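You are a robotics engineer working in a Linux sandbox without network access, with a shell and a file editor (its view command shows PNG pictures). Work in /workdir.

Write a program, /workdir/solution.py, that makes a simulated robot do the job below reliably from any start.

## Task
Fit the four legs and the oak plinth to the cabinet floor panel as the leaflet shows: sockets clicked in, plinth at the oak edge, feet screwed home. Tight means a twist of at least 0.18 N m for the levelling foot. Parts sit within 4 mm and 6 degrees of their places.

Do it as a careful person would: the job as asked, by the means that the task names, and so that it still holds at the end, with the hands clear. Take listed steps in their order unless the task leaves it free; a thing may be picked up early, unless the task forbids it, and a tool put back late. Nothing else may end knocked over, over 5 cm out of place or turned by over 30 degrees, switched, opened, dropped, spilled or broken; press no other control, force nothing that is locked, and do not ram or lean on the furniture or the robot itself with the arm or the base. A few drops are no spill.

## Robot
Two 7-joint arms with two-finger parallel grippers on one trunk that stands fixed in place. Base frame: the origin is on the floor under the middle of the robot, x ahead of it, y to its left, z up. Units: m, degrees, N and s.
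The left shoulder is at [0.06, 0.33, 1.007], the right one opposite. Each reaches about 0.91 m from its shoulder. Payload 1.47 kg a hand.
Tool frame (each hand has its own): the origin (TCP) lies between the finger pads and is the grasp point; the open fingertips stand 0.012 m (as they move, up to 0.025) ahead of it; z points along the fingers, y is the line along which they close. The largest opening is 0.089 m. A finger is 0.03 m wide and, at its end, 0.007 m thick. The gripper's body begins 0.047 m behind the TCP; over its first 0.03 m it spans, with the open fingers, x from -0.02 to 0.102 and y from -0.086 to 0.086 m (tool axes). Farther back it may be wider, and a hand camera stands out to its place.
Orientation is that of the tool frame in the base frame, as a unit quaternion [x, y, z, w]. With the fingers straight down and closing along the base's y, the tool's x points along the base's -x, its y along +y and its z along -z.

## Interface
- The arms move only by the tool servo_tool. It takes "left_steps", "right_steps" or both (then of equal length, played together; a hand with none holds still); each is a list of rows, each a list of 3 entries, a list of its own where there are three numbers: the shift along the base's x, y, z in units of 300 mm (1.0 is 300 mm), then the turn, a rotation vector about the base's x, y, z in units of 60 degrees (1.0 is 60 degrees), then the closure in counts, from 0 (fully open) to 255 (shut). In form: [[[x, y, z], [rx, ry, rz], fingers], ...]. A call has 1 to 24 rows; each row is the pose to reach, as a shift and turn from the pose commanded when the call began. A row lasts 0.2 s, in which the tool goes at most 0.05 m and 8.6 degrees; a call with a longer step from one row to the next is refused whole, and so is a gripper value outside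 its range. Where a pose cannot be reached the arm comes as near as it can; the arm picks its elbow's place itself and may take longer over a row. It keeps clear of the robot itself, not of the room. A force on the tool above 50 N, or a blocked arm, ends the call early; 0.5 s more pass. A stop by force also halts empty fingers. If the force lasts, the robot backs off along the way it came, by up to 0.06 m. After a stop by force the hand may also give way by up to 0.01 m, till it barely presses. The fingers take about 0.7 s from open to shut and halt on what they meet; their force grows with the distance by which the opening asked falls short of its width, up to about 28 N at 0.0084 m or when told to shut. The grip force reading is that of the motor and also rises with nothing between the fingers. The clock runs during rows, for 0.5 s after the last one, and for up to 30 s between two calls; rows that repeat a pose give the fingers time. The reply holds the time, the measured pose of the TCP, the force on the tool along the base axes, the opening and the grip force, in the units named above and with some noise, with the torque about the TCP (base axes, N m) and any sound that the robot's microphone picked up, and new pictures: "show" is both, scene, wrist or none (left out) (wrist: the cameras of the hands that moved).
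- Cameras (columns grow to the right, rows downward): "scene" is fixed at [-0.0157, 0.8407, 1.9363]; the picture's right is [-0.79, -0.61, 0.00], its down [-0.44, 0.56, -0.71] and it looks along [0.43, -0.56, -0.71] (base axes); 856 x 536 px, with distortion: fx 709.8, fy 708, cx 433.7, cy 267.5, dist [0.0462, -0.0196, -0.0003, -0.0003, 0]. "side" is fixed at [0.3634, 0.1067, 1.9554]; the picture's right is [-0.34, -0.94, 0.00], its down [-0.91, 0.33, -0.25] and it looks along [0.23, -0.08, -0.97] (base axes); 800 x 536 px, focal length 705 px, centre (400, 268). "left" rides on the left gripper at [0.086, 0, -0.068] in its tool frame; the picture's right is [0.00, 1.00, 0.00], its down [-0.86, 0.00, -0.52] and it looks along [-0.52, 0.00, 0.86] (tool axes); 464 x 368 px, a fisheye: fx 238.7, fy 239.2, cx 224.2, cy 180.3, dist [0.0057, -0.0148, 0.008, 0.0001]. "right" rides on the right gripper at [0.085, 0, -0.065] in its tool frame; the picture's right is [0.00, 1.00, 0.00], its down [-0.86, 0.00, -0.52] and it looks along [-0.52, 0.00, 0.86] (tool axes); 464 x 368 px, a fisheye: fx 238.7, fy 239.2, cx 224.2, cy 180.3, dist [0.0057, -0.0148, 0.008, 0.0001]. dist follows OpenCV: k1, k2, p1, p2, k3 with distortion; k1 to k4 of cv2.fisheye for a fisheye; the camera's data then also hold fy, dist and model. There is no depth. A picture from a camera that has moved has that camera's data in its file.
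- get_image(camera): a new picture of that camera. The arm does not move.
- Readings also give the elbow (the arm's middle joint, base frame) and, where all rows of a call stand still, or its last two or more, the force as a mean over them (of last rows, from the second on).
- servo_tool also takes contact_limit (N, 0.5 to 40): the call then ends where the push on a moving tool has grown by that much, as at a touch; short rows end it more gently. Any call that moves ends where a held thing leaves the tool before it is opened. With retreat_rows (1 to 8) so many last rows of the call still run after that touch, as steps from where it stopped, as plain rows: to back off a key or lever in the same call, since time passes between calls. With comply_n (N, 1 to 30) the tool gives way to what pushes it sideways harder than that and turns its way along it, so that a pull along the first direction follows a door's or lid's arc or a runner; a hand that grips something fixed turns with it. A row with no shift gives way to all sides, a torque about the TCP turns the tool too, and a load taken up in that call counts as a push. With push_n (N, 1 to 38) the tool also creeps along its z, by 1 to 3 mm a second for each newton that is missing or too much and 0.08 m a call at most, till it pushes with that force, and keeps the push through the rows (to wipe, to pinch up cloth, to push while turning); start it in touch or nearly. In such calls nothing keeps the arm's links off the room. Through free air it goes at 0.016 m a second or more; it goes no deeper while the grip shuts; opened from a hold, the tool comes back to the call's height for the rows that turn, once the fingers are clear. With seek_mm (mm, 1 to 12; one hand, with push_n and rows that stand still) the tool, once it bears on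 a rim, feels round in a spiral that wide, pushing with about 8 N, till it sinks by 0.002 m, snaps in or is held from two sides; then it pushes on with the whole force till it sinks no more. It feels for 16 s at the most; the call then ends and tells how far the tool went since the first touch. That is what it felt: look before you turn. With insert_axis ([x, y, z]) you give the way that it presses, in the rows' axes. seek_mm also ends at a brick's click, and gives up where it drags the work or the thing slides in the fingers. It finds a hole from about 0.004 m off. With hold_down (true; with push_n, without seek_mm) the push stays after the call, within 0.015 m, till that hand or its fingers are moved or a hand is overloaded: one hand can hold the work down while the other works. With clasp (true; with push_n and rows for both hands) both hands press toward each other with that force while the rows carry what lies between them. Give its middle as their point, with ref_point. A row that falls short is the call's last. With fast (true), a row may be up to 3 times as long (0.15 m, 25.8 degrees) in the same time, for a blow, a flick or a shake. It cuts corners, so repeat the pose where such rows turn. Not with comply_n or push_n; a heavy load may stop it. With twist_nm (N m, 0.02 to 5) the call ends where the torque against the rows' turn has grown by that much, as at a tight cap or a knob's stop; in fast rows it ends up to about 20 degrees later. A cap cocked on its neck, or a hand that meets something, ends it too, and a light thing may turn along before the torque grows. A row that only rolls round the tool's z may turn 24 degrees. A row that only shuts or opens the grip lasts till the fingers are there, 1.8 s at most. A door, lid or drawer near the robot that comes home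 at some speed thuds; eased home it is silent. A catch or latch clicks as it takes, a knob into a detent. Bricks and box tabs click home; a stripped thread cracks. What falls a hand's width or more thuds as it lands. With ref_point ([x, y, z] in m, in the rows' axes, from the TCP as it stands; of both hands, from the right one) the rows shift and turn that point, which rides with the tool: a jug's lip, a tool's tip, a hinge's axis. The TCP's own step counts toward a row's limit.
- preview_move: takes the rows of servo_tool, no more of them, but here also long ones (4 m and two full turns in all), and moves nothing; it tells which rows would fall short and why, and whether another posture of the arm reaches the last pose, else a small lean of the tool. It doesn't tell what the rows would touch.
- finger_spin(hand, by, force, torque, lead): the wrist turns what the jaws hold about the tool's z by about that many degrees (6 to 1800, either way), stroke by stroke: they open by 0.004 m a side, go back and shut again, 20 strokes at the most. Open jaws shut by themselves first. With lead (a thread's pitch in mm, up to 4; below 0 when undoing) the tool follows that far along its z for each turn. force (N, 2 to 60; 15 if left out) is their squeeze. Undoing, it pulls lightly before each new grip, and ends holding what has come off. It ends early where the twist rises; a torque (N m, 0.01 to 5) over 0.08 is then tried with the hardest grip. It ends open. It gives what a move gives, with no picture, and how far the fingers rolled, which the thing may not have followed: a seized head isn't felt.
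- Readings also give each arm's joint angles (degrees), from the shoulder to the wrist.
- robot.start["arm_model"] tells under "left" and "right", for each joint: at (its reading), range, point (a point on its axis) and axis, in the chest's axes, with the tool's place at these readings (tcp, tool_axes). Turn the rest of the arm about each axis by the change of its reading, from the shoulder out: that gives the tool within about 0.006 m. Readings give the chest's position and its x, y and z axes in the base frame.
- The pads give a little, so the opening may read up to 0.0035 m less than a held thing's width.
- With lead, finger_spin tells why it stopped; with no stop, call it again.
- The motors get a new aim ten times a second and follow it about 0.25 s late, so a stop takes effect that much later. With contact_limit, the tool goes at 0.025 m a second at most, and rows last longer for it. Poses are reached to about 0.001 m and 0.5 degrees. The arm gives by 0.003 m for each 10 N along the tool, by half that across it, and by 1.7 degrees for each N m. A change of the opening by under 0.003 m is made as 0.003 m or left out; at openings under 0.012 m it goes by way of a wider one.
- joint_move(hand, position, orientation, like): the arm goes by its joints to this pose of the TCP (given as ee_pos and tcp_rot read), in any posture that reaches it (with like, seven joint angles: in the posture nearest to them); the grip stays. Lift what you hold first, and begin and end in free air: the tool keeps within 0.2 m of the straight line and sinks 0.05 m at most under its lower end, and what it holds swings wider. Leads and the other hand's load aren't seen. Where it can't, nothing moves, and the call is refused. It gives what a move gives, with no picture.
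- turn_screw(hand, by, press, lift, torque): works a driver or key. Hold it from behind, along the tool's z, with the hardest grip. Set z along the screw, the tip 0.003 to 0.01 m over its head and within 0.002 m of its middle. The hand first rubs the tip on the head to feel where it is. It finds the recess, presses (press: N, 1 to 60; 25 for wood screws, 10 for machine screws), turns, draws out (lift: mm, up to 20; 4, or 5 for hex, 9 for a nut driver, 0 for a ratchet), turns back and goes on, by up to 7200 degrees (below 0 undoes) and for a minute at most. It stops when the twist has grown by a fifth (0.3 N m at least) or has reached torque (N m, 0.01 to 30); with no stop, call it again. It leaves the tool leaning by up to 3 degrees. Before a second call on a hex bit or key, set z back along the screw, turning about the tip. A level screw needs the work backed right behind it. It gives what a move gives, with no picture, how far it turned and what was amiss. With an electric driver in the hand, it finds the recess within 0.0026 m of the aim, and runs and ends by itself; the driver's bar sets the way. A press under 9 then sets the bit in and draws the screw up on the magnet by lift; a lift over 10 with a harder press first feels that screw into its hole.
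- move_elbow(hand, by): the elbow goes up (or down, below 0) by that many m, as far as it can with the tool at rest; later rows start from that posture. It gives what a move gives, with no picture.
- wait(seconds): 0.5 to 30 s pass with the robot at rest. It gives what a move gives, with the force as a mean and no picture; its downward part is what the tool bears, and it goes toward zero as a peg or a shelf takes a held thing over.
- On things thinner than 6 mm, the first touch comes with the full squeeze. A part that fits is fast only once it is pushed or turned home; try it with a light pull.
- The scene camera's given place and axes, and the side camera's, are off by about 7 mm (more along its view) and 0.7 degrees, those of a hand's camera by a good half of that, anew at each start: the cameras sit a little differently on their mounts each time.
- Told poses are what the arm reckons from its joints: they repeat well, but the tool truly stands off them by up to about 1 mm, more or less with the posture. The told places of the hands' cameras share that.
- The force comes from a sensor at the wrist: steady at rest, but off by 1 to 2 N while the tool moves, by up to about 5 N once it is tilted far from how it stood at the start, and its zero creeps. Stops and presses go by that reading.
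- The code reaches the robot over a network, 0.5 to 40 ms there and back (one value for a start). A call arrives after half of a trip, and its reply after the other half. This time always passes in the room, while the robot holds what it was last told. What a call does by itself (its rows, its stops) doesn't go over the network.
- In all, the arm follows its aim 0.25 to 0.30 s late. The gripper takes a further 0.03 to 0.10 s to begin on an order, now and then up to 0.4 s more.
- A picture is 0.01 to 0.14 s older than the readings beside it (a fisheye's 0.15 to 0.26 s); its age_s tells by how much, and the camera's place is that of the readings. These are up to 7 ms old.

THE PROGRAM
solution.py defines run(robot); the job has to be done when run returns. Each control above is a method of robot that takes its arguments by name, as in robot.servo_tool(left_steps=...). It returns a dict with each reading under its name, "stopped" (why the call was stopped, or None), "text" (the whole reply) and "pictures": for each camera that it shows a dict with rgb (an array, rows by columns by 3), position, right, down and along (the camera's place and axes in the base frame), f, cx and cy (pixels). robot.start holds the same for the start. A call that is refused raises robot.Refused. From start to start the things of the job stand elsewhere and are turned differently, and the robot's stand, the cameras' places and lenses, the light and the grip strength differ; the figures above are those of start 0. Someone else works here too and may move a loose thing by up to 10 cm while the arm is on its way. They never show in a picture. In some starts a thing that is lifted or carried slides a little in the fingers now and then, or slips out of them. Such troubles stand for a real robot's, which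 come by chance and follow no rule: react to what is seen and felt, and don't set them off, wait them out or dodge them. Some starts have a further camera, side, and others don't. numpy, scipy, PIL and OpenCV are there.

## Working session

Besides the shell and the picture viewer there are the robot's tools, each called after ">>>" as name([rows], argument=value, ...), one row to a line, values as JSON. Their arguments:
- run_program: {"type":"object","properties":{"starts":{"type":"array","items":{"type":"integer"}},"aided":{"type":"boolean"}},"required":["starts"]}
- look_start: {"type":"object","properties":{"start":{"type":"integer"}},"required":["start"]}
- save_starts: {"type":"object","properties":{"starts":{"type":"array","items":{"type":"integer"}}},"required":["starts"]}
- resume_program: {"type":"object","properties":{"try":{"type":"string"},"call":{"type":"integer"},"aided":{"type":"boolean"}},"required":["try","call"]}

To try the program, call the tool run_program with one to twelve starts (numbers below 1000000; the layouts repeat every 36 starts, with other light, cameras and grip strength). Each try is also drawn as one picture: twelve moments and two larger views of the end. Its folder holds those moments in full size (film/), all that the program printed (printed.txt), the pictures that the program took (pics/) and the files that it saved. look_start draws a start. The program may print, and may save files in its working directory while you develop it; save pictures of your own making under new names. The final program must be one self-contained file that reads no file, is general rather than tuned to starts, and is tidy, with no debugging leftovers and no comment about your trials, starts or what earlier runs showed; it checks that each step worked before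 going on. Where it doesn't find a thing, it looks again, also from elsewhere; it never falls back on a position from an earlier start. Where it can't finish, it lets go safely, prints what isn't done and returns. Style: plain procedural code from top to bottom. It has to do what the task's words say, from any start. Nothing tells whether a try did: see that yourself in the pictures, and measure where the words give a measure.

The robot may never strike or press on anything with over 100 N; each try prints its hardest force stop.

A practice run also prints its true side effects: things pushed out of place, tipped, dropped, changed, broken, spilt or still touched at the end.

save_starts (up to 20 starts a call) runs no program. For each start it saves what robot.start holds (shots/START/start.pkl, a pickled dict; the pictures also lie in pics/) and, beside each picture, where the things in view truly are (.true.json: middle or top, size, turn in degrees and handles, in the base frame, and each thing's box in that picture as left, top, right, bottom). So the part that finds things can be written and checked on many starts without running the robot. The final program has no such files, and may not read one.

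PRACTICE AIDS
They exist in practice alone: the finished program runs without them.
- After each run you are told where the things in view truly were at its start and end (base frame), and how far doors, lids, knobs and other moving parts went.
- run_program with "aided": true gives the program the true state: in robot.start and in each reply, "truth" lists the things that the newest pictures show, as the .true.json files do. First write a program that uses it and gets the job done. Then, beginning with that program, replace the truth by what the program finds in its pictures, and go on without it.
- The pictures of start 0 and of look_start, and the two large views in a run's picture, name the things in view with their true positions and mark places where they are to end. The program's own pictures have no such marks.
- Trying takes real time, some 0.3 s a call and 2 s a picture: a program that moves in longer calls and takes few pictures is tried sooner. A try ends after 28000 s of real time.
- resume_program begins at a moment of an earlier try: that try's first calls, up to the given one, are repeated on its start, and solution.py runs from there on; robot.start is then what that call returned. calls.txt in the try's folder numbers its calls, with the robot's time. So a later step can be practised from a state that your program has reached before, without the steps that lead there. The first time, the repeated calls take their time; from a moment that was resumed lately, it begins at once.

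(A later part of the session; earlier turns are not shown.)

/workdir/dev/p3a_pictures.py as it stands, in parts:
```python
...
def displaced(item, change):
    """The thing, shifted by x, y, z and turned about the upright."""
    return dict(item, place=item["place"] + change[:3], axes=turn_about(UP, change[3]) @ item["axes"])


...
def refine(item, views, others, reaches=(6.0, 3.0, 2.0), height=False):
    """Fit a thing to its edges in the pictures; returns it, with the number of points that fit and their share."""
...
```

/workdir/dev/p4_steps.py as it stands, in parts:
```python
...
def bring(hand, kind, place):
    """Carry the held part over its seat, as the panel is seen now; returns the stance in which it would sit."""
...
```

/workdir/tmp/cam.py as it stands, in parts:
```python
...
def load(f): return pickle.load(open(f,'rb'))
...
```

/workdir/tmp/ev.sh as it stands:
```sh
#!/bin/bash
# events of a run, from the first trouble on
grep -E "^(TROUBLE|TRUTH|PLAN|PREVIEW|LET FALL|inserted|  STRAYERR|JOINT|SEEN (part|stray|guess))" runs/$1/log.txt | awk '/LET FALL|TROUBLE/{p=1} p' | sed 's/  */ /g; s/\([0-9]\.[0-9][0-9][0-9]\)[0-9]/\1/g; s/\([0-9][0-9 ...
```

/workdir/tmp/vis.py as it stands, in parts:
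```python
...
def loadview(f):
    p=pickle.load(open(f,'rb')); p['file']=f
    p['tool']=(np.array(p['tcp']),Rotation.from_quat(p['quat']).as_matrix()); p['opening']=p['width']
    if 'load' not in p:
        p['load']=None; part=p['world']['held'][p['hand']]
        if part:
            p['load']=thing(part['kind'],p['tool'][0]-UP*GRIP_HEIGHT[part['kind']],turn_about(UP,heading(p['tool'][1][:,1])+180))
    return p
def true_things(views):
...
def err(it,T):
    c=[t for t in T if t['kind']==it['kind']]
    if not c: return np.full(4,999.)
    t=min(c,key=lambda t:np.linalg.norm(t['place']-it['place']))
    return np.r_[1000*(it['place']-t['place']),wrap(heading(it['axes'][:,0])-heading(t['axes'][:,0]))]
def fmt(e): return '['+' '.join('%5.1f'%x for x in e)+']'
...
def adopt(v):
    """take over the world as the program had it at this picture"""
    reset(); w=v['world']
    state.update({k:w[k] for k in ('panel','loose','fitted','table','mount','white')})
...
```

```bash
cd /workdir; grep -h "SEEN placed" runs/025_*/log.txt | awk '{for(i=1;i<=NF;i++) if($i=="err"){printf "%s/%s ", $(i-2), $(i-1)}}'; echo; grep -h "SEEN spun" runs/025_*/log.txt | awk '{for(i=1;i<=NF;i++) if($i=="err"){printf "%s/%s ", $(i-2), $(i-1)}}'; echo; grep -h TWIST runs/025_*/log.txt | awk '$2>0.3{printf "%.2f ", $2}'; echo; for s in 54 100 109; do echo == $s; tmp/ev.sh 025_start$s | head -9; done; grep -n -B22 -A8 "TROUBLE" runs/025_start100/log.txt | cut -c1-230
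```

```text
51/0.93 57/1.00 55/1.00 50/0.91 49/0.89 57/1.00 55/1.00 53/0.95 51/0.91 56/1.00 55/1.00 50/0.89 48/0.87 56/1.00 54/0.98 48/0.87 52/0.91 56/1.00 55/1.00 53/0.95 51/0.88 56/0.98 55/1.00 47/0.85 49/0.88 56/1.00 56/0.98 49/0.89 48/0.87 58/1.00 54/0.98 47/0.84 
53/0.95 55/1.00 55/1.00 50/0.91 50/0.91 53/1.00 55/1.00 53/0.98 49/0.86 55/1.00 55/1.00 45/0.82 53/0.95 55/1.00 55/1.00 45/0.82 52/0.96 54/1.00 53/1.00 42/0.79 54/0.95 55/1.00 48/0.92 40/0.77 54/0.95 55/1.00 53/0.95 43/0.78 48/0.87 53/0.96 56/1.00 49/0.89 
0.35 0.34 0.34 0.45 0.42 0.34 0.37 0.33 0.56 0.53 0.57 0.51 0.56 0.47 0.38 0.54 0.34 0.34 0.33 0.49 0.36 0.33 0.64 0.35 0.34 0.45 0.51 0.37 0.35 0.43 0.60 0.65 
== 54
TROUBLE the plinth slipped out of the right hand
SEEN guess plinth [ 0.713 -0.446 0.747] 90 0 0.76
 STRAYERR guess [-1.7 1.3 -0.6] lean 1/0
PREVIEW right [ 0.613 -0.255 0.940 -62 46. 0. ] every row is in reach
PREVIEW right [ 0.733 -0.445 0.940 -9.740 10. 0. ] every row is in reach
PREVIEW right [ 0.613 -0.635 0.940 62 46. 0. ] every row is in reach
SEEN stray plinth [ 0.714 -0.443 0.748] 90 0 0.81
 STRAYERR stray [-1.3 2.3 1.2] lean 2/0
PREVIEW right [ 0.713 -0.445 0.798 0.029 0.598 1.508] [ 0.530 -0.015 0.808 -90 0. -0. ] every row is in reach
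== 100
TROUBLE the plinth did not go in
PLAN plinth 0 right [ 0.715 -0.447 0.798 0.118 0. -0. ] [ 0.529 -0.022 0.808 -89 0. -0. ]
SEEN part plinth [ 0.714 -0.447 0.748] 89 140 0.93 err [-0.3 0.5 0.3] -0.1
SEEN part plinth [ 0.715 -0.448 0.748] 91 42 0.89 err [ 0. -0.8 0.3] 1.0
inserted plinth off [-0.000 0.000 0.000 0.076 -0.161 0.162] False
PLAN foot 0 right [ 0.572 -0.309 0.771 2.242 0. 0. ] [ 0.570 0.072 0.882 38 0. 0. ]
SEEN part foot [ 0.572 -0.310 0.740] 0.0 49 1.00 err [ 0.1 -1.4 0.3] 0.0
SEEN part foot [ 0.571 -0.310 0.740] 0.0 33 1.00 err [-0.3 -1.4 0.3] 0.0
inserted foot off [-0.000 0.000 0.000 0.274 0.292 0.140] False
== 109
TROUBLE the foot is not seen where it was
PLAN foot 0 right [ 0.755 -0.289 0.771 3.371 0. 0. ] [ 0.572 0.077 0.882 38 0. 0. ]
SEEN part foot [ 0.756 -0.289 0.740] 0.0 47 0.94 err [ 0.5 -0.9 0.6] 0.0
SEEN part foot [ 0.756 -0.290 0.740] 0.0 38 1.00 err [ 0.4 -1.1 0.6] 0.0
inserted foot off [-0.000 -0.000 0.000 0.035 0.405 0.465] False
PLAN foot 3 right [ 0.593 -0.287 0.771 4.607 0. 0. ] [ 0.694 -0.113 0.882 18 0. 0. ]
SEEN part foot [ 0.593 -0.287 0.740] 0.0 50 1.00 err [ 0.6 -0.7 0.6] 0.0
SEEN part foot [ 0.593 -0.287 0.740] 0.0 34 1.00 err [ 0.1 -0.7 0.6] 0.0
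inserted foot off [-0.000 -0. 0.000 0.321 0.132 0.094 ] False
258-  #216 t=369.6 L n=5 [0.5696 0.0808 0.9603 -34.9 22.1 -0.1] F [-0.3, -0.5, 0.2] Tz 0.03 w 0.0504 g 0.0    q 18 6 8 120 6 33 -14
259-  #217 t=371.1 R n=5 [0.5690 -0.1100 0.9598 35.0 22.1 -0.3] F [-0.1, 0.2, -0.1] Tz -0.01 w 0.0504 g 0.0    q 38 3 -16 122 10 33 -20
260-  #218 t=373.9 L n=11 [0.5802 0.4302 1.0073 10.8 -0.4 -0.1] F [-0.4, -0.6, -0.1] Tz 0.01 w 0.0504 g 0.2    q -1 11 -11 97 2 73 -2
261-  #220 picture 35 right slide_panel
262-SEEN panel panel [ 0.6314 -0.0161  0.7583] -0.7 357 1.00 err [ 0.4 -0.1  0.3] 0.3
263-PLAN plinth 0 right [ 0.7153 -0.4465  0.7983 -0.0018  0.     -0.    ] [  0.5304  -0.015    0.8083 -90.674    0.      -0.    ]
264-  #221 t=378.9 R n=12 [0.7158 -0.4471 0.8881 0.1 -0.1 0.5] F [-0.2, -0.2, -0.4] Tz 0.0 w 0.0356 g 0.1    q 6 48 -28 65 22 73 -20
265-  #222 t=379.8 R n=1 [0.7155 -0.4458 0.8631 0.1 0.1 -0.1] F [-0.4, 0.1, -0.4] Tz -0.01 w 0.0356 g 0.1    q 7 48 -28 68 22 68 -21
266-  #224 picture 36 right part
267-SEEN part plinth [ 0.7147 -0.4463  0.7483] 89.9 141 0.94 err [-0.3  0.7  0.3] -0.1
268-  #225 t=384.2 R n=7 [0.7144 -0.4462 0.7981 -0.3 0.0 -0.1] F [-0.3, -0.2, 0.0] Tz 0.0 w 0.0356 g 0.1 cont=5.0   q 8 53 -28 72 25 61 -22
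269-  #227 picture 37 right part
270-SEEN part plinth [ 0.715  -0.4475  0.7483] 90.9 41 0.89 err [-0.  -0.5  0.3] 0.9
271-  #228 t=386.6 R n=1 [0.7146 -0.4461 0.7986 -0.3 0.1 -0.1] F [0.5, 0.2, 0.2] Tz 0.07 w 0.016 g 28.5    q 8 53 -28 72 25 61 -22
272-  #229 t=388.1 R n=5 [0.7142 -0.4463 0.8881 -0.5 0.0 -0.1] F [-0.4, 0.1, -2.9] Tz 0.0 w 0.016 g 27.7    q 7 47 -29 66 22 72 -20
273-  #230 t=392.1 R n=17 [0.5307 -0.0156 0.9603 -90.1 0.0 -0.0] F [-0.2, 0.2, -2.9] Tz 0.0 w 0.016 g 28.1    q 67 24 -41 94 16 69 113
274-  #232 picture 38 right bring
275-SEEN panel panel [ 0.6316 -0.0161  0.7583] -0.6 127 0.95 err [ 0.6 -0.1  0.3] 0.4
276-  #233 t=394.9 R n=5 [0.5311 -0.0154 0.8873 -90.6 -0.2 -0.0] F [-0.6, 0.1, -2.7] Tz 0.0 w 0.016 g 28.2    q 68 28 -40 100 21 59 111
277-  #234 t=397.3 R n=9 [0.5311 -0.0148 0.8523 -90.6 0.0 -0.0] F [-0.4, 0.0, -2.5] Tz 0.02 w 0.016 g 27.6 cont=4.0 STOP row 5 (right hand): touch  q 66 31 -38 102 23 55 110
278-  #235 t=398.3 R n=5 [0.5315 -0.0148 0.8524 -90.6 -0.2 -0.0] F [-0.1, 0.0, -2.7] Tz -0.01 w 0.016 g 27.8 cont=6.0 STOP row 2 (right hand): touch  q 66 31 -38 102 23 55 110
279-  #236 t=415.5 R n=4 [0.5315 -0.0221 0.8511 -90.2 -0.3 1.0] F [3.4, 5.5, 4.1] Tz 0.26 w 0.016 g 28.4 push=9.0 seek=6  ['the right tool went since the first touch: [0.0003, -0.0072, -0.0011]'] q 65 30 -37 104 22 53 109
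280:TROUBLE the plinth did not go in
281-  #237 t=417.1 R n=5 [0.5292 -0.0261 0.9554 -90.9 0.0 -0.0] F [-0.2, -0.1, -2.9] Tz 0.0 w 0.016 g 27.9    q 67 22 -40 96 15 68 114
282-  #238 t=417.9 R n=1 [0.5292 -0.0258 0.9552 -90.9 0.0 -0.0] F [-0.3, 0.0, -2.8] Tz 0.0 w 0.016 g 27.9    q 67 22 -40 96 15 68 114
283-  #239 t=421.9 R n=17 [0.7152 -0.4462 0.8898 -0.3 0.2 0.1] F [-0.2, 0.2, -2.1] Tz 0.0 w 0.016 g 28.3    q 8 47 -30 66 23 72 -20
284-  #240 t=422.8 R n=2 [0.7156 -0.4463 0.8426 0.1 0.2 -0.3] F [-2.5, 0.8, 10.7] Tz -0.03 w 0.016 g 27.7    q 8 50 -28 69 23 66 -21
285-  #241 t=423.6 R n=1 [0.7156 -0.4463 0.8426 0.1 0.2 -0.3] F [-2.2, 0.8, 10.7] Tz -0.05 w 0.016 g 27.4    q 8 50 -28 69 23 66 -21
286-  #242 t=424.6 R n=6 [0.7157 -0.4463 0.8426 0.1 0.2 -0.2] F [-0.7, 0.1, -0.7] Tz 0.0 w 0.016 g 28.0 cont=4.0 STOP row 1 (right hand): touch  q 8 50 -28 70 23 66 -21
287-  #243 t=426.1 R n=5 [0.7146 -0.4463 0.8426 0.1 0.2 -0.1] F [0.6, -0.4, 5.1] Tz 0.02 w 0.016 g 27.8 push=8.0   q 8 49 -28 70 23 66 -21
288-  #244 t=427.5 R n=4 [0.7144 -0.4463 0.8425 0.1 -0.1 0.0] F [-0.2, -0.3, -1.8] Tz 0.01 w 0.016 g 27.7 push=1.0   q 7 50 -28 70 23 66 -21
```

```bash
cd /workdir; sed -n 288,300p runs/025_start100/log.txt | cut -c1-200; cat tmp/show.py; ls runs/025_start100 | grep -E "v_03[6-9]|v_04[0-2]"; grep -h INHAND runs/025_*/log.txt | awk '{k=$2; gsub(/[\[\]]/," "); print k, $3, $4, $5, $6}' | awk '{d=sqrt($2*$2+$3*$3+$4*$4); if (d>2.5 || $5>2) print}' | head -30
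```

```text
  #244 t=427.5 R n=4 [0.7144 -0.4463 0.8425 0.1 -0.1 0.0] F [-0.2, -0.3, -1.8] Tz 0.01 w 0.016 g 27.7 push=1.0   q 7 50 -28 70 23 66 -21
  #245 t=428.5 R n=1 [0.7148 -0.4466 0.8430 0.1 -0.1 0.0] F [-0.2, 0.0, 0.1] Tz 0.0 w 0.0356 g 0.1    q 7 50 -28 69 23 66 -21
  #246 t=429.9 R n=4 [0.7142 -0.4463 0.9335 0.0 -0.1 -0.0] F [-0.1, -0.1, -0.3] Tz 0.0 w 0.0356 g 0.1    q 6 46 -28 60 20 78 -19
  #247 t=432.1 R n=8 [0.5799 -0.4301 1.0070 -10.7 0.4 -0.1] F [0.1, 0.1, -0.1] Tz 0.0 w 0.0356 g 0.1    q 20 12 -35 98 7 72 -5
  #248 t=434.1 L n=7 [0.5901 0.3894 1.0073 3.2 32.8 0.0] F [-0.3, -0.8, -0.2] Tz 0.07 w 0.0884 g 0.0    q 2 -8 -9 133 2 23 -5
  #250 picture 39 left survey
  #251 t=437.3 L n=8 [0.5895 0.1296 1.0069 -10.4 22.3 0.4] F [0.0, -0.2, -0.1] Tz 0.02 w 0.0884 g 0.1    q 13 2 9 115 -8 41 17
  #253 picture 40 left survey
  #254 t=440.8 L n=9 [0.5800 0.4306 1.0061 11.0 -0.1 -0.3] F [-0.6, -0.6, -0.6] Tz 0.01 w 0.0884 g 0.0    q -5 10 -7 98 2 72 -1
  #255 t=442.8 R n=7 [0.5901 -0.3896 1.0066 -3.4 32.7 0.3] F [-0.1, 0.0, -0.3] Tz 0.02 w 0.0884 g 0.0    q 24 -9 -31 133 -6 23 1
  #257 picture 41 right survey
  #258 t=446.0 R n=8 [0.5892 -0.1298 1.0069 10.3 22.2 -0.1] F [-0.2, 0.1, -0.1] Tz 0.0 w 0.0884 g 0.0    q 34 2 -12 115 -6 41 16
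  #260 picture 42 right survey
exec(open('/workdir/tmp/vis.py').read())
fs=sys.argv[2:]; ims=[]
for f in fs:
    v=loadview(f); adopt(v)
    ims.append(draw(v,[p for p in state['loose'] if 'stray' in p],k=1))
sheet(sys.argv[1],ims,3)
v_036_r_part.pkl
v_037_r_part.pkl
v_038_r_bring.pkl
v_039_l_survey.pkl
v_040_l_survey.pkl
v_041_r_survey.pkl
v_042_r_survey.pkl
plinth -2.1 -1.8 -3.5 1
tube 0.4 0.2 -5. 0
plinth -2.2 -1.8 -7.9 1
socket -0.7 0.4 -1.5 3
tube 0.2 0.1 -5.5 0
```

```bash
cd /workdir; python3 - <<'E'
import pickle, numpy as np, cv2
ims=[]
for f in ['v_037_r_part','v_038_r_bring']:
    v=pickle.load(open(f'runs/025_start100/{f}.pkl','rb'))
    ims.append(cv2.resize(v['rgb'],None,fx=1.5,fy=1.5))
    print([ (t['name'],t['centre'],t['tilt'],t['yaw']) for t in v['truth'] if 'plinth' in t['name']], v['tcp'])
cv2.imwrite('tmp/a.png', np.hstack(ims)[...,::-1])
E
```

```text
[('oak plinth', [0.715, -0.419, 0.788], 0, 0.0)] [0.7145, -0.4463, 0.7986]
[('oak plinth', [0.557, -0.016, 0.906], 1, -90.0)] [0.5306, -0.0154, 0.9604]
```

View /workdir/tmp/a.png

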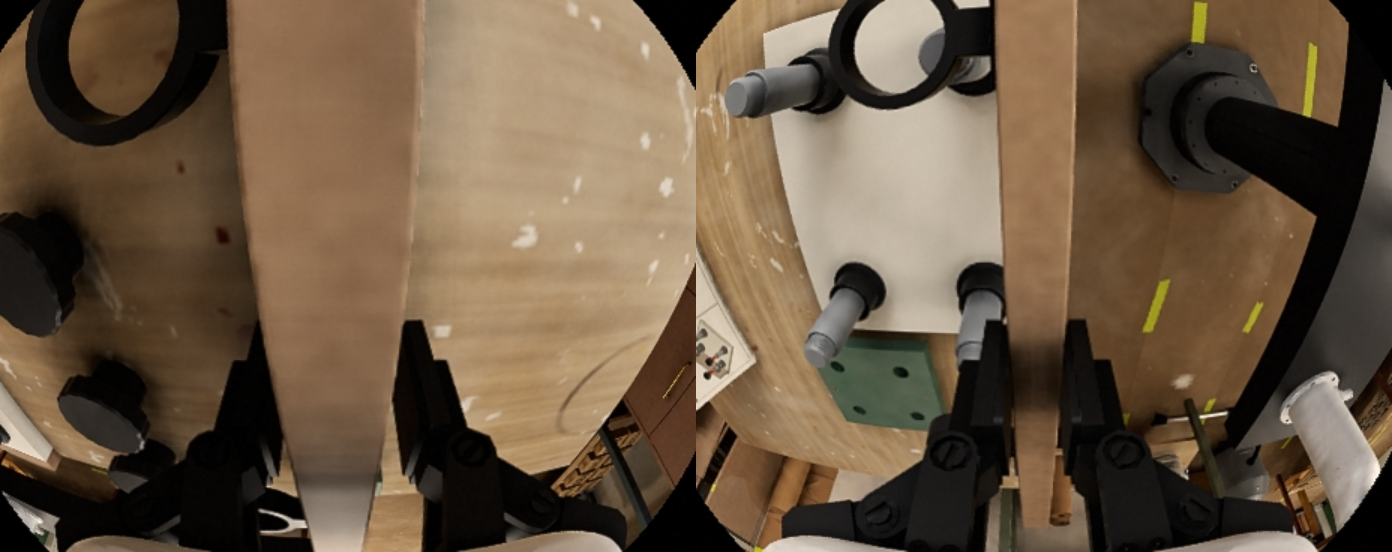

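```bash
cd /workdir; cat tmp/vis.py; ls runs/02[2-5]*/v_*bring.pkl | wc -l; ls runs/*/v_*bring.pkl | wc -l
```

```text
import sys,pickle,time,types,json,glob,os
os.chdir('/workdir')
for f in ('p1_geometry','p2_motion','p3a_pictures','p3c_fallen','p3b_looking','p4_steps'): exec(compile(open('dev/%s.py'%f).read(),f,'exec'))
np.set_printoptions(precision=4,suppress=True,linewidth=200)
ST=pickle.load(open('shots/0/start.pkl','rb'))
NAMES = {"leg socket": "socket", "leg tube": "tube", "levelling foot": "foot"}
HALF = {"socket": 0.020, "tube": 0.0465, "foot": 0.017}
def reset():
    state.clear(); state.update({'robot':types.SimpleNamespace(start=ST),'last':ST,'hand points':{},'fitted':[],'fixtures':{},'loose':[],'white':{},'mount':dict.fromkeys(HANDS,np.zeros(6)),'last at':{},'doubted':[],'failed grasps':[]})
def loadview(f):
    p=pickle.load(open(f,'rb')); p['file']=f
    p['tool']=(np.array(p['tcp']),Rotation.from_quat(p['quat']).as_matrix()); p['opening']=p['width']
    if 'load' not in p:
        p['load']=None; part=p['world']['held'][p['hand']]
        if part:
            p['load']=thing(part['kind'],p['tool'][0]-UP*GRIP_HEIGHT[part['kind']],turn_about(UP,heading(p['tool'][1][:,1])+180))
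    return p
def true_things(views):
    out=[]
    for v in views:
        for t in v['truth']:
            c=np.array(t['centre'])
            if 'panel' in t['name']: it=thing('panel',c+UP*.009,turn_about(UP,wrap(2*(t['yaw']+90))/2))
            elif t['name'] in NAMES: it=thing(NAMES[t['name']],c-UP*HALF[NAMES[t['name']]])
            elif 'plinth' in t['name']:
                ax=turn_about(UP,t['yaw']+90); it=thing('plinth',c-UP*.04-0.028*ax[:,0],ax)
            else: continue
            if not any(o['kind']==it['kind'] and np.linalg.norm(o['place']-it['place'])<.01 for o in out): out.append(it)
    return out
def err(it,T):
    c=[t for t in T if t['kind']==it['kind']]
    if not c: return np.full(4,999.)
    t=min(c,key=lambda t:np.linalg.norm(t['place']-it['place']))
    return np.r_[1000*(it['place']-t['place']),wrap(heading(it['axes'][:,0])-heading(t['axes'][:,0]))]
def fmt(e): return '['+' '.join('%5.1f'%x for x in e)+']'
def overlay(view,items,others,k=3,reach=3.0,mask=True):
    im=cv2.resize((255*(view['rgb']/255.)**0.7).astype(np.uint8),None,fx=k,fy=k,interpolation=cv2.INTER_CUBIC)
    for it in items:
        oth=[o for o in others if o is not it and o['kind']!='panel']
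        pts,n,px,ok=find_edges(view,it,oth,reach)
        for u,w,o in zip(project(view,to_world(it,pts)),px,ok):
            cv2.circle(im,tuple(np.round((u+.5)*k-.5).astype(int).tolist()),1,(255,0,0) if o else (0,0,255),-1)
            if o: cv2.circle(im,tuple(np.round((w+.5)*k-.5).astype(int).tolist()),1,(0,255,0),-1)
    if mask:
        m=cv2.resize(cover(view,[]),im.shape[1::-1],interpolation=cv2.INTER_NEAREST); im[(m>0)&(cv2.erode(m,np.ones((3,3)))==0)]=(255,255,0)
    return im
def save(f,im): cv2.imwrite('/workdir/tmp/'+f,im[...,::-1])
def startup(d,quiet=False):
    reset(); V=[loadview(f) for f in sorted(glob.glob(d+'/v_*.pkl'))]
    n=max(i for i,v in enumerate(V) if v['tag']=='cal')+1; S=[v for v in V[:n] if v['tag']=='survey']; T=true_things(V[:n]); t0=time.time()
    for v in (S[1:3] if len(S)==4 else []): pass
    for h in HANDS: state['white'][h]=whitest([v for v in S if v['hand']==h])
    p=search_panel(S,1.007-np.arange(0.15,0.36,0.02)); e0=err(p,T); t1=time.time()
    p,g,sh=refine(p,S,[],(10.,6.,4.,3.),True); e1=err(p,T); state['panel']=p; t2=time.time()
    q=fit_mounts(V[:n])
    for v in V: v.pop('own',None)
    if not quiet: print(d[-12:],fmt(e0),fmt(e1),g,'%.2f'%sh,fmt(err(state['panel'],T)),'%.2f'%q,*[fmt(np.r_[1000*m[:3],np.degrees(m[3:])]) for m in state['mount'].values()],'%.1f %.1f %.1f'%(t1-t0,t2-t1,time.time()-t2))
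    return V,n,S,T
log=lambda *a:None
report=lambda *a:None
def adopt(v):
    """take over the world as the program had it at this picture"""
    reset(); w=v['world']
    state.update({k:w[k] for k in ('panel','loose','fitted','table','mount','white')})
def late(d,tag='survey'):
    V=[loadview(f) for f in sorted(glob.glob(d+'/v_*.pkl'))]
    return V
P=dict(d0=0.04,sizes=(1,3,7,15),unseen=0.4,tone=0.5,strategy='rand1bin',iter=(80,150),pop=(20,80),mut=(0.4,0.9),cr=0.9,tol=0.01,seed=1)
def draw(view,items,k=2,crop=None):
    im=cv2.resize((255*(view['rgb']/255.)**0.7).astype(np.uint8),None,fx=k,fy=k,interpolation=cv2.INTER_CUBIC)
    for it in items:
        m=cv2.resize(paint(view,lumps(it)),im.shape[1::-1],interpolation=cv2.INTER_NEAREST); im[(m>0)&(cv2.erode(m,np.ones((3,3)))==0)]=(255,0,0)
    if crop is not None:
        u=project(view,np.array(crop[0]))*k; im=cv2.getRectSubPix(im,(crop[1],crop[1]),tuple(map(float,u)))
    return im
def sheet(f,ims,cols):
    ims=list(ims)
    while len(ims)%cols: ims.append(0*ims[0])
    save(f,np.vstack([np.hstack(ims[i:i+cols]) for i in range(0,len(ims),cols)]))
def tilt_of(it): return np.degrees(np.arccos(np.clip(it['axes'][2,2],-1,1)))
def centre_of(it): return to_world(it,[0.028,0,0.04] if it['kind']=='plinth' else [0,0,HALF[it['kind']]])
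def upright_true(views,but):
    out=[]
    for v in views:
        for t in v['truth']:
            if t['name'] in NAMES and t['tilt']<3 and np.linalg.norm(np.array(t['centre'])-but)>0.01:
                it=thing(NAMES[t['name']],np.array(t['centre'])-UP*HALF[NAMES[t['name']]])
                if not any(np.linalg.norm(o['place']-it['place'])<.01 for o in out): out.append(it)
    return out
P.update(many=(600,3000),first=8,kids=6,rounds=25,mask=0.6)
P.update(float=0.08,lean=0.04)
def fixtures():
    state['fixtures']={'tray':dict(thing('tray',[0.725,0.24,state['table']]),half=[0.08,0.08,0.018]),'stand':dict(thing('stand',[0.715,-0.447,state['table']+0.008],turn_about(UP,90)),half=[0.022,0.125,0.020])}
def with_survey(pics,kind,c):
    d=os.path.dirname(pics[0]); S=[f for f in sorted(glob.glob(d+'/v_*survey.pkl')) if f>pics[-1]][:4]; S=[loadview(f) for f in S]
    if any(np.linalg.norm(np.array(t['centre'])-c)<0.0015 for v in S for t in v['truth'] if kind in t['name']): return S
    return []
P.update(k=0.1)

can_visit=lambda *a:True
339
493
```

```bash
cd /workdir; cat > tmp/sag.py <<'E'
from vis import *
def sag_fit(view):
    load, bare = view["load"], dict(view, load=None)
    fits = [refine(displaced(load, [0, 0, -sag, 0]), [bare], [], (6.0, 3.0, 2.0), height=True) for sag in (np.arange(0, 0.051, 0.008) if load['kind'] in ('plinth','tube') else (0,0.008))]
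    return max(fits, key=lambda f: f[1]*f[2]), fits
for f in sorted(glob.glob('runs/02[0-5]*/v_*bring.pkl')):
    v=loadview(f)
    if not v['load'] or v['load']['kind'] not in sys.argv[1:]: continue
    adopt(v); T=true_things([v]); t0=time.time()
    (p,g,s),fits=sag_fit(v)
    print(f[5:24], v['load']['kind'], 'load',fmt(err(v['load'],T)),'fit',fmt(err(p,T)),g,'%.2f'%s,'|',' '.join('%d/%.2f'%(a[1],a[2]) for a in fits), '%.1f'%(time.time()-t0))
E
cd tmp; OMP_NUM_THREADS=1 python3 sag.py plinth | head -70
```

```text
022_start100/v_038_ plinth load [  2.1  -0.2   0.1   0.3] fit [ -0.4  -0.4   1.9  -0.3] 30 0.67 | 30/0.67 21/0.36 17/0.28 23/0.33 15/0.19 8/0.09 9/0.10 0.4
022_start110/v_042_ plinth load [  1.5   0.4   0.8  -0.2] fit [  0.5   0.7   1.3  -0.2] 42 0.78 | 42/0.78 20/0.35 14/0.19 20/0.25 21/0.24 16/0.19 11/0.12 0.4
022_start111/v_038_ plinth load [  1.4  -0.1   0.0   1.3] fit [  0.6   0.0   0.6   0.4] 44 0.86 | 44/0.86 23/0.38 13/0.18 16/0.21 20/0.22 20/0.22 22/0.23 0.3
022_start112/v_038_ plinth load [  2.8   0.7  -0.3   0.6] fit [  1.5   0.2  -0.6   0.4] 60 0.92 | 60/0.92 37/0.49 30/0.39 37/0.40 19/0.20 18/0.19 14/0.13 0.3
022_start114/v_038_ plinth load [  1.7   1.4   0.2  -0.2] fit [  0.9   1.5   0.5  -0.2] 43 0.75 | 43/0.75 25/0.38 22/0.30 31/0.40 21/0.27 14/0.16 8/0.08 0.3
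022_start117/v_038_ plinth load [  0.6   2.0  -1.1   0.1] fit [  0.8   2.1  -0.2  -0.8] 48 0.77 | 48/0.77 30/0.39 24/0.28 31/0.36 28/0.32 14/0.14 10/0.08 0.3
022_start118/v_038_ plinth load [  1.1   0.9  -0.0   0.3] fit [  0.1   0.9   0.8   0.2] 53 0.90 | 53/0.90 27/0.40 22/0.29 23/0.26 25/0.31 23/0.23 13/0.13 0.4
022_start120/v_038_ plinth load [  2.1  -0.3   0.5  -0.2] fit [  0.7  -0.3   0.7   0.6] 57 0.92 | 57/0.92 36/0.51 23/0.28 17/0.20 16/0.19 16/0.17 16/0.16 0.4
022_start54/v_039_r plinth load [  2.1   0.9   0.1  -0.5] fit [  1.4   0.9   0.3  -0.2] 50 0.83 | 50/0.83 25/0.38 27/0.33 30/0.33 18/0.21 12/0.13 10/0.10 0.4
024_start122/v_065_ plinth load [  1.7  -2.1  -1.6   0.3] fit [  0.2  -0.3  -0.4   0.4] 51 0.89 | 51/0.89 27/0.41 27/0.35 26/0.26 19/0.22 15/0.17 11/0.12 0.4
024_start124/v_052_ plinth load [  1.4  -0.5   0.4   0.4] fit [  0.4  -0.2   1.9   0.2] 51 0.86 | 51/0.86 20/0.31 21/0.26 16/0.20 15/0.17 15/0.17 10/0.11 0.4
024_start125/v_062_ plinth load [  2.4   1.1  -0.9  -0.1] fit [  1.4   1.0  -1.4   0.0] 65 0.92 | 65/0.92 65/0.90 24/0.30 21/0.22 23/0.24 13/0.12 14/0.13 0.3
024_start127/v_068_ plinth load [  2.7   0.2  -0.8  -0.5] fit [  1.2   1.7   0.7  -0.4] 40 0.80 | 40/0.80 14/0.24 9/0.14 12/0.14 16/0.20 13/0.12 6/0.06 0.4
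025_start100/v_038_ plinth load [  0.3   0.5  44.1   1.1] fit [  0.6   0.7   1.9  -0.2] 73 0.86 | 10/0.23 9/0.15 9/0.14 22/0.32 34/0.44 73/0.86 73/0.86 0.4
025_start100/v_045_ plinth load [ -1.0  -0.2   0.3   1.6] fit [ -0.2   0.2   1.2   0.4] 40 0.82 | 40/0.82 32/0.63 21/0.29 10/0.13 13/0.15 14/0.16 4/0.04 0.3
025_start104/v_038_ plinth load [  1.9   0.7   0.4   0.5] fit [  1.1   0.0   0.9   0.1] 52 0.85 | 52/0.85 28/0.39 16/0.20 14/0.17 18/0.19 20/0.20 6/0.06 0.4
025_start107/v_038_ plinth load [  2.1   1.8   3.5   0.2] fit [  1.9   1.7   0.9   0.1] 50 0.85 | 50/0.85 50/0.85 25/0.34 21/0.25 17/0.20 15/0.16 14/0.15 0.4
025_start109/v_038_ plinth load [  1.9  -0.4   0.8   0.4] fit [  1.7  -0.3   1.0   0.4] 42 0.81 | 42/0.81 19/0.35 11/0.16 18/0.24 15/0.18 14/0.16 8/0.09 0.3
025_start110/v_042_ plinth load [  1.9   1.0   0.4   0.6] fit [  1.5   1.0   1.2  -0.5] 37 0.71 | 37/0.71 22/0.37 22/0.30 32/0.39 24/0.27 20/0.23 13/0.14 0.4
025_start112/v_038_ plinth load [  1.0  -0.8  -0.1   0.5] fit [  0.5  -0.6   0.2   0.3] 63 0.93 | 63/0.93 33/0.42 30/0.37 22/0.24 19/0.21 17/0.18 13/0.12 0.3
025_start54/v_045_r plinth load [  2.2   1.8   7.9  -0.6] fit [  0.5   0.3  -0.4  -0.2] 61 0.91 | 24/0.41 61/0.91 34/0.43 31/0.36 26/0.30 24/0.25 24/0.19 0.3
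025_start8/v_038_r_ plinth load [  2.1  -0.3   0.7  -0.3] fit [  2.2   0.1   0.5  -0.2] 43 0.86 | 43/0.86 22/0.37 18/0.25 13/0.19 14/0.19 10/0.12 6/0.06 0.3
```

```bash
cd /workdir/tmp; OMP_NUM_THREADS=1 python3 sag.py tube > sag_t.txt; wc -l sag_t.txt; awk 'NR%5==0' sag_t.txt | head -22; echo; python3 - <<'E'
import re
for l in open('/workdir/tmp/sag_t.txt'):
    a=re.findall(r'\[([^\]]*)\]',l); ld=[float(x) for x in a[0].split()]; ft=[float(x) for x in a[1].split()]
    if abs(ld[2])>2.5 or abs(ft[2])>3: print(l.rstrip())
E
```

```text
116 sag_t.txt
022_start104/v_025_ tube load [ -0.7  -0.4   1.0   3.2] fit [ -3.3  -0.4  -2.9   3.2] 33 0.92 | 29/0.94 33/0.92 32/0.52 17/0.29 16/0.26 23/0.33 22/0.32 0.3
022_start107/v_028_ tube load [ -2.3  -0.1  -0.1 -38.5] fit [ -1.2  -0.2   1.9 -38.5] 31 1.00 | 31/1.00 34/0.81 32/0.59 3/0.05 23/0.38 18/0.28 20/0.30 0.3
022_start110/v_038_ tube load [ -1.5  -0.2   0.8 -19.4] fit [-11.2  -2.5 -45.3 -19.4] 32 0.50 | 13/0.76 13/0.72 13/0.72 24/0.44 32/0.50 19/0.38 23/0.32 0.2
022_start112/v_025_ tube load [ -0.1   0.1   0.1 -32.1] fit [ -2.2   1.5  -3.5 -32.1] 37 1.00 | 32/1.00 37/1.00 18/0.30 12/0.19 21/0.35 17/0.26 15/0.23 0.3
022_start114/v_028_ tube load [ -1.2  -0.6   0.1 -31.3] fit [ -1.3  -1.0  -0.3 -31.3] 16 0.84 | 16/0.84 17/0.71 18/0.35 5/0.08 14/0.24 14/0.23 13/0.19 0.3
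022_start115/v_031_ tube load [ -0.9   0.4   0.5 -64.2] fit [  0.7  -0.9  -0.5 -64.2] 21 1.00 | 21/1.00 21/1.00 19/0.42 24/0.86 15/0.23 3/0.05 23/0.37 0.3
022_start117/v_034_ tube load [ -1.1   0.7  -0.3 -19.2] fit [  0.1  -0.1   2.5 -19.2] 15 0.83 | 15/0.83 15/0.83 6/0.12 17/0.33 17/0.29 14/0.22 21/0.29 0.3
022_start120/v_025_ tube load [  0.6  -0.3   1.0   3.2] fit [ -0.6  -0.2  -1.2   3.2] 40 1.00 | 37/1.00 40/1.00 17/0.42 16/0.30 13/0.24 19/0.27 22/0.31 0.3
022_start54/v_029_l tube load [ -0.8   0.4  -0.1 -34.2] fit [  0.4  -0.9   2.3 -34.2] 33 1.00 | 32/1.00 33/1.00 17/0.32 21/0.36 25/0.40 24/0.39 21/0.31 0.3
023_start60/v_038_l tube load [ -1.1   0.3  -0.7 -59.6] fit [ -1.6   0.2  -1.0 -59.6] 27 0.90 | 27/0.87 27/0.90 14/0.36 25/0.42 27/0.44 16/0.25 19/0.27 0.3
024_start121/v_035_ tube load [  0.7   0.1  -0.4 -28.9] fit [  1.9   5.8 -23.3 -28.9] 5 0.08 | 0/0.00 0/0.00 4/0.09 5/0.08 2/0.04 4/0.07 3/0.05 0.3
024_start122/v_054_ tube load [  0.4  -0.6  -0.2 -36.3] fit [  0.5  -1.4   0.0 -36.3] 15 0.71 | 15/0.71 18/0.49 15/0.71 4/0.06 15/0.26 14/0.28 9/0.16 0.3
024_start124/v_025_ tube load [ -1.1   0.5   1.8 -32.0] fit [ -3.2   1.0  -4.0 -32.0] 36 1.00 | 34/1.00 32/1.00 36/1.00 15/0.26 26/0.43 21/0.32 22/0.31 0.3
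024_start125/v_028_ tube load [  1.2  -0.2   0.4 -31.1] fit [ -0.7   0.1  -5.2 -31.1] 10 0.48 | 5/0.31 10/0.48 4/0.08 5/0.10 4/0.07 5/0.08 8/0.12 0.4
024_start126/v_031_ tube load [  0.9  -0.8   1.0 -42.2] fit [ -2.6  -0.1 -47.1 -42.2] 10 0.17 | 3/0.18 5/0.21 7/0.18 4/0.09 5/0.08 10/0.17 7/0.11 0.3
024_start127/v_038_ tube load [ -1.3  -0.1  -0.3 -26.2] fit [  0.3  -1.2 -43.1 -26.2] 7 0.11 | 2/0.07 1/0.04 2/0.08 2/0.04 1/0.02 5/0.08 7/0.11 0.2
025_start100/v_025_ tube load [ -1.5  -0.5   0.7 -20.6] fit [-21.6  15.5 -88.1 -20.6] 36 0.49 | 16/0.94 16/0.89 12/0.21 24/0.43 20/0.38 36/0.49 29/0.40 0.3
025_start104/v_028_ tube load [ -1.4  -1.2   0.8 -45.1] fit [ -2.5  -2.1  -4.8 -45.1] 22 1.00 | 20/1.00 22/1.00 23/0.82 23/0.41 11/0.20 21/0.35 16/0.26 0.3
025_start107/v_031_ tube load [ -1.7  -0.9   0.7 -72.2] fit [ 27.8   5.0  -2.0 -72.2] 10 0.14 | 0/0.00 7/0.15 0/0.00 1/0.02 0/0.00 10/0.14 8/0.14 0.3
025_start109/v_034_ tube load [ -0.8  -0.4   0.7 -27.3] fit [ -0.3  -0.5   1.7 -27.3] 11 0.61 | 11/0.58 11/0.61 11/0.61 15/0.27 7/0.11 9/0.14 9/0.13 0.3
025_start112/v_025_ tube load [ -0.7  -0.4   0.6 -31.4] fit [ -1.6   0.6  -0.5 -31.4] 33 1.00 | 33/1.00 33/1.00 18/0.28 10/0.17 5/0.08 21/0.30 17/0.26 0.3
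025_start54/v_028_l tube load [  0.6   0.7  -0.0 -32.0] fit [ -0.8  -0.2  -3.0 -32.0] 20 1.00 | 20/1.00 25/0.60 29/0.51 29/0.52 24/0.39 13/0.22 15/0.23 0.3

022_start100/v_028_ tube load [ -0.7   0.1   0.3 -29.1] fit [ -0.0  -0.5 -20.4 -29.1] 13 0.27 | 8/0.36 12/0.26 13/0.27 12/0.24 11/0.20 13/0.21 13/0.21 0.3
022_start100/v_034_ tube load [  0.1   0.6   0.1  40.9] fit [ 23.8   8.4  54.4  40.9] 35 0.49 | 12/0.57 14/0.61 18/0.38 18/0.38 19/0.39 23/0.51 35/0.49 0.3
022_start104/v_028_ tube load [  0.3  -0.3   0.0 -29.8] fit [ -2.0  -2.4 -21.6 -29.8] 14 0.28 | 7/0.39 7/0.39 13/0.26 14/0.28 10/0.17 14/0.20 15/0.22 0.3
022_start104/v_031_ tube load [ -1.0  -0.2   1.1 -43.8] fit [-10.0  -3.4 -22.3 -43.8] 25 0.78 | 19/0.95 19/0.95 25/0.78 22/0.37 10/0.20 31/0.47 26/0.42 0.3
022_start104/v_034_ tube load [ -1.3  -0.6   0.1 -30.7] fit [ -3.5   0.6 -44.6 -30.7] 6 0.10 | 0/0.00 0/0.00 2/0.04 0/0.00 4/0.07 6/0.09 6/0.10 0.2
022_start107/v_045_ tube load [ -1.4  -1.1   0.4 -36.2] fit [  6.4   8.7 -28.6 -36.2] 9 0.12 | 0/0.00 0/0.00 0/0.00 0/0.00 9/0.12 5/0.07 3/0.05 0.3
022_start110/v_029_ tube load [ -0.4  -0.9   0.7 -30.2] fit [ -6.2   1.4 -10.3 -30.2] 38 0.86 | 36/0.88 38/0.86 43/0.73 16/0.28 15/0.25 24/0.33 22/0.31 0.3
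022_start110/v_032_ tube load [ -1.8  -0.4   0.4 -30.2] fit [  1.1  -0.6   5.6 -30.2] 31 0.97 | 31/0.97 30/0.97 13/0.25 13/0.22 22/0.37 16/0.25 17/0.25 0.2
022_start110/v_038_ tube load [ -1.5  -0.2   0.8 -19.4] fit [-11.2  -2.5 -45.3 -19.4] 32 0.50 | 13/0.76 13/0.72 13/0.72 24/0.44 32/0.50 19/0.38 23/0.32 0.2
022_start111/v_028_ tube load [ -0.5   0.2   0.4 -31.3] fit [-10.3   6.9 -30.1 -31.3] 19 0.37 | 10/0.67 9/0.60 12/0.23 19/0.37 8/0.14 17/0.27 15/0.23 0.3
022_start111/v_034_ tube load [ -1.0   0.7   0.2 -32.4] fit [ -2.4   1.0 -19.8 -32.4] 10 0.26 | 5/0.29 7/0.37 10/0.26 6/0.12 8/0.14 9/0.14 10/0.16 0.3
022_start112/v_025_ tube load [ -0.1   0.1   0.1 -32.1] fit [ -2.2   1.5  -3.5 -32.1] 37 1.00 | 32/1.00 37/1.00 18/0.30 12/0.19 21/0.35 17/0.26 15/0.23 0.3
022_start112/v_028_ tube load [ -0.1   0.1   0.6 -29.9] fit [  1.0  -0.1   4.1 -29.9] 9 0.60 | 9/0.60 11/0.44 14/0.37 8/0.19 11/0.22 16/0.27 12/0.18 0.3
022_start112/v_031_ tube load [ -0.1   0.3   0.4   2.7] fit [ -1.7   2.9  -8.4   2.7] 27 0.79 | 19/1.00 18/1.00 18/1.00 27/0.79 11/0.19 14/0.23 15/0.23 0.3
022_start114/v_031_ tube load [ -0.8  -0.1   0.9  20.0] fit [ -0.3  -1.4 -49.5  20.0] 23 0.33 | 8/0.40 8/0.40 7/0.15 14/0.29 17/0.36 16/0.25 23/0.33 0.3
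022_start115/v_025_ tube load [  0.8  -0.5   0.7 -25.5] fit [-13.3   6.7 -24.0 -25.5] 51 0.76 | 33/1.00 36/1.00 51/0.76 18/0.28 23/0.38 22/0.33 23/0.32 0.3
022_start115/v_028_ tube load [  1.3  -0.6   0.2 -27.7] fit [ -8.4   4.0 -30.5 -27.7] 22 0.48 | 13/0.62 12/0.55 20/0.44 22/0.48 16/0.32 20/0.29 19/0.28 0.3
022_start117/v_028_ tube load [ -1.0   1.5  -0.2 -34.7] fit [ -8.4   3.8 -12.3 -34.7] 37 0.97 | 30/1.00 37/0.97 38/0.60 19/0.33 25/0.40 20/0.32 23/0.33 0.3
022_start117/v_031_ tube load [ -1.8   1.9  -0.6 -30.6] fit [  1.3   2.9  -3.2 -30.6] 8 0.23 | 0/0.00 8/0.23 0/0.00 0/0.00 0/0.00 3/0.05 10/0.15 0.2
022_start118/v_028_ tube load [ -1.3  -0.3   0.9 -24.5] fit [ -2.3  -1.7  -4.2 -24.5] 23 1.00 | 22/1.00 23/1.00 23/1.00 23/0.43 23/0.43 25/0.40 30/0.45 0.3
022_start118/v_031_ tube load [ -0.4  -1.6  -0.0 -12.7] fit [  0.8  -2.6   4.8 -12.7] 12 0.71 | 11/0.65 12/0.71 13/0.39 17/0.35 18/0.31 19/0.30 19/0.29 0.3
022_start120/v_031_ tube load [  0.3  -0.3   0.6 -24.8] fit [  2.1   0.0   4.9 -24.8] 13 0.68 | 10/0.59 13/0.68 13/0.30 6/0.14 7/0.13 10/0.17 14/0.21 0.3
022_start120/v_034_ tube load [ -0.0   0.8   0.4 -21.0] fit [ -0.6   0.3  -7.3 -21.0] 25 0.76 | 17/0.94 25/0.76 23/0.56 23/0.44 25/0.36 23/0.33 27/0.38 0.3
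022_start54/v_026_r tube load [ -0.8  -0.4   0.6 -26.4] fit [  1.9   0.2   5.1 -26.4] 21 0.68 | 20/0.67 21/0.68 9/0.16 16/0.26 19/0.31 17/0.28 17/0.28 0.3
022_start54/v_035_l tube load [  0.2   0.8   0.1 -14.0] fit [  1.2  -0.7   3.4 -14.0] 30 0.94 | 30/0.94 29/0.94 22/0.41 18/0.31 20/0.33 21/0.30 19/0.28 0.3
024_start121/v_035_ tube load [  0.7   0.1  -0.4 -28.9] fit [  1.9   5.8 -23.3 -28.9] 5 0.08 | 0/0.00 0/0.00 4/0.09 5/0.08 2/0.04 4/0.07 3/0.05 0.3
024_start121/v_038_ tube load [ -0.5   0.1   0.3 -24.9] fit [ -3.4  -0.9 -62.0 -24.9] 18 0.26 | 7/0.37 7/0.30 7/0.22 9/0.15 11/0.19 11/0.20 18/0.26 0.3
024_start122/v_034_ tube load [  0.1   0.1   0.3 -72.3] fit [ -1.7   0.2  -3.4 -72.3] 32 1.00 | 32/1.00 32/1.00 36/0.86 20/0.33 21/0.34 16/0.25 18/0.28 0.3
024_start122/v_040_ tube load [  0.1   0.0  -0.3 -12.0] fit [ -0.3   0.7 -14.0 -12.0] 14 0.42 | 9/0.56 10/0.59 14/0.42 10/0.21 10/0.18 13/0.22 15/0.23 0.3
024_start123/v_031_ tube load [  0.2  -0.8   0.7 -21.4] fit [  1.2   7.0 -46.3 -21.4] 8 0.12 | 0/0.00 0/0.00 0/0.00 0/0.00 0/0.00 1/0.02 8/0.12 0.2
024_start123/v_034_ tube load [ -0.4  -0.0  -0.5 -23.4] fit [  6.6  -1.2 -43.2 -23.4] 9 0.15 | 2/0.12 2/0.12 6/0.14 5/0.09 5/0.09 5/0.08 9/0.15 0.3
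024_start124/v_025_ tube load [ -1.1   0.5   1.8 -32.0] fit [ -3.2   1.0  -4.0 -32.0] 36 1.00 | 34/1.00 32/1.00 36/1.00 15/0.26 26/0.43 21/0.32 22/0.31 0.3
024_start124/v_038_ tube load [ -2.3  -0.4   1.0 -52.7] fit [-14.3  -1.0 -41.8 -52.7] 11 0.18 | 3/0.15 2/0.08 2/0.05 7/0.13 11/0.18 6/0.09 6/0.09 0.3
024_start124/v_041_ tube load [ -2.4  -1.1   1.3 -23.6] fit [ -6.1  -1.3 -39.6 -23.6] 14 0.24 | 3/0.20 5/0.19 3/0.08 7/0.16 14/0.24 13/0.22 8/0.15 0.3
024_start125/v_028_ tube load [  1.2  -0.2   0.4 -31.1] fit [ -0.7   0.1  -5.2 -31.1] 10 0.48 | 5/0.31 10/0.48 4/0.08 5/0.10 4/0.07 5/0.08 8/0.12 0.4
024_start125/v_034_ tube load [  1.1  -0.1   0.2 -11.8] fit [  2.0  -1.1   4.6 -11.8] 10 0.62 | 10/0.62 10/0.59 14/0.32 14/0.29 12/0.24 13/0.21 17/0.26 0.3
024_start126/v_031_ tube load [  0.9  -0.8   1.0 -42.2] fit [ -2.6  -0.1 -47.1 -42.2] 10 0.17 | 3/0.18 5/0.21 7/0.18 4/0.09 5/0.08 10/0.17 7/0.11 0.3
024_start126/v_034_ tube load [  0.2   0.8   0.7 -22.9] fit [  7.3   1.7  12.2 -22.9] 21 0.62 | 21/0.62 6/0.14 1/0.02 3/0.07 4/0.08 5/0.10 4/0.07 0.3
024_start127/v_038_ tube load [ -1.3  -0.1  -0.3 -26.2] fit [  0.3  -1.2 -43.1 -26.2] 7 0.11 | 2/0.07 1/0.04 2/0.08 2/0.04 1/0.02 5/0.08 7/0.11 0.2
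024_start128/v_031_ tube load [ -0.1   0.8  -0.6 -30.0] fit [  1.4   0.2   4.0 -30.0] 14 0.70 | 14/0.70 14/0.70 11/0.22 9/0.17 9/0.15 12/0.19 13/0.20 0.3
024_start128/v_034_ tube load [ -0.7   0.1  -0.2 -18.4] fit [  1.2  -0.5   5.9 -18.4] 7 0.44 | 6/0.40 7/0.44 5/0.10 9/0.18 8/0.12 9/0.14 8/0.12 0.3
025_start100/v_025_ tube load [ -1.5  -0.5   0.7 -20.6] fit [-21.6  15.5 -88.1 -20.6] 36 0.49 | 16/0.94 16/0.89 12/0.21 24/0.43 20/0.38 36/0.49 29/0.40 0.3
025_start100/v_028_ tube load [ -0.4  -0.3   0.6 -33.6] fit [  2.5  -0.2   7.6 -33.6] 8 0.42 | 8/0.42 7/0.39 8/0.40 9/0.17 9/0.16 11/0.18 11/0.18 0.3
025_start100/v_031_ tube load [  0.7  -0.1   0.0 -34.5] fit [-12.5   5.0 -39.0 -34.5] 38 0.70 | 17/0.94 16/1.00 29/0.62 27/0.47 38/0.70 15/0.23 19/0.29 0.2
025_start100/v_034_ tube load [  0.6   0.8   0.6  41.5] fit [ -2.0  -4.0 -53.0  41.5] 30 0.53 | 10/0.62 9/0.56 6/0.67 20/0.45 29/0.47 30/0.53 25/0.43 0.3
025_start104/v_025_ tube load [ -0.6   0.8   0.6   2.6] fit [ -3.5   1.1  -4.4   2.6] 36 1.00 | 33/1.00 36/1.00 33/0.80 17/0.27 11/0.18 22/0.29 23/0.30 0.3
025_start104/v_028_ tube load [ -1.4  -1.2   0.8 -45.1] fit [ -2.5  -2.1  -4.8 -45.1] 22 1.00 | 20/1.00 22/1.00 23/0.82 23/0.41 11/0.20 21/0.35 16/0.26 0.3
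025_start104/v_034_ tube load [  0.2   1.8   0.6 -30.8] fit [  1.5  -3.3 -42.3 -30.8] 21 0.28 | 6/0.38 8/0.44 14/0.28 15/0.29 13/0.23 12/0.19 21/0.28 0.3
025_start107/v_025_ tube load [  0.6  -0.4   0.9 -31.7] fit [ -2.9   0.1  -4.3 -31.7] 37 1.00 | 37/1.00 33/1.00 20/0.35 16/0.27 19/0.32 22/0.33 19/0.28 0.3
025_start109/v_028_ tube load [ -0.5   0.6   1.0 -45.6] fit [  0.1  -1.2   3.7 -45.6] 21 1.00 | 21/1.00 21/1.00 10/0.17 22/0.38 31/0.65 19/0.28 15/0.22 0.4
025_start109/v_031_ tube load [ -0.9   1.1   1.0 -11.3] fit [ -9.6   7.6 -29.7 -11.3] 23 0.39 | 12/0.60 12/0.60 23/0.39 16/0.30 11/0.19 16/0.26 13/0.20 0.3
025_start110/v_029_ tube load [ -1.3  -0.4   0.6 -30.6] fit [  1.7  -0.3   5.8 -30.6] 25 0.81 | 23/0.77 25/0.81 12/0.29 19/0.32 19/0.31 21/0.34 19/0.26 0.3
025_start110/v_032_ tube load [  1.3   0.2   0.2 -73.2] fit [ -1.4   0.7  -3.3 -73.2] 37 1.00 | 35/1.00 37/1.00 46/0.78 14/0.23 18/0.29 17/0.22 19/0.24 0.3
025_start110/v_035_ tube load [  0.4   0.1   0.3 -44.1] fit [-13.7  11.9 -41.9 -44.1] 33 0.69 | 15/1.00 15/1.00 4/0.07 33/0.69 12/0.21 19/0.31 18/0.29 0.3
025_start110/v_038_ tube load [ -0.3  -0.9   0.4 -19.4] fit [ -9.2  -2.8 -33.9 -19.4] 24 0.44 | 12/0.71 13/0.76 24/0.44 27/0.38 23/0.37 8/0.14 8/0.13 0.3
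025_start112/v_028_ tube load [  0.2  -0.4   0.8 -29.4] fit [  1.5   0.0   6.3 -29.4] 9 0.60 | 9/0.60 12/0.30 8/0.18 8/0.18 12/0.24 11/0.19 12/0.19 0.3
025_start54/v_025_r tube load [ -2.1  -0.3   0.6 -30.1] fit [  1.2  -0.5   3.5 -30.1] 32 1.00 | 32/1.00 31/1.00 23/0.37 12/0.20 23/0.38 23/0.38 18/0.28 0.3
025_start54/v_034_r tube load [ -0.4  -0.2   5.0 -23.1] fit [ -3.8  -1.1   6.5 -23.1] 6 0.33 | 4/0.27 4/0.20 3/0.18 3/0.13 6/0.33 6/0.33 8/0.14 0.3
025_start8/v_028_r_ tube load [ -0.2  -0.1   5.5 -38.8] fit [ -1.3   1.3   8.8 -38.8] 3 0.16 | 3/0.16 1/0.05 3/0.09 1/0.02 0/0.00 1/0.02 0/0.00 0.2
025_start8/v_034_l_ tube load [  0.7  -0.0   0.4  -1.1] fit [ -1.3  -0.1 -68.8  -1.1] 29 0.41 | 7/0.44 7/0.44 8/0.33 20/0.36 22/0.38 23/0.38 29/0.41 0.3
```

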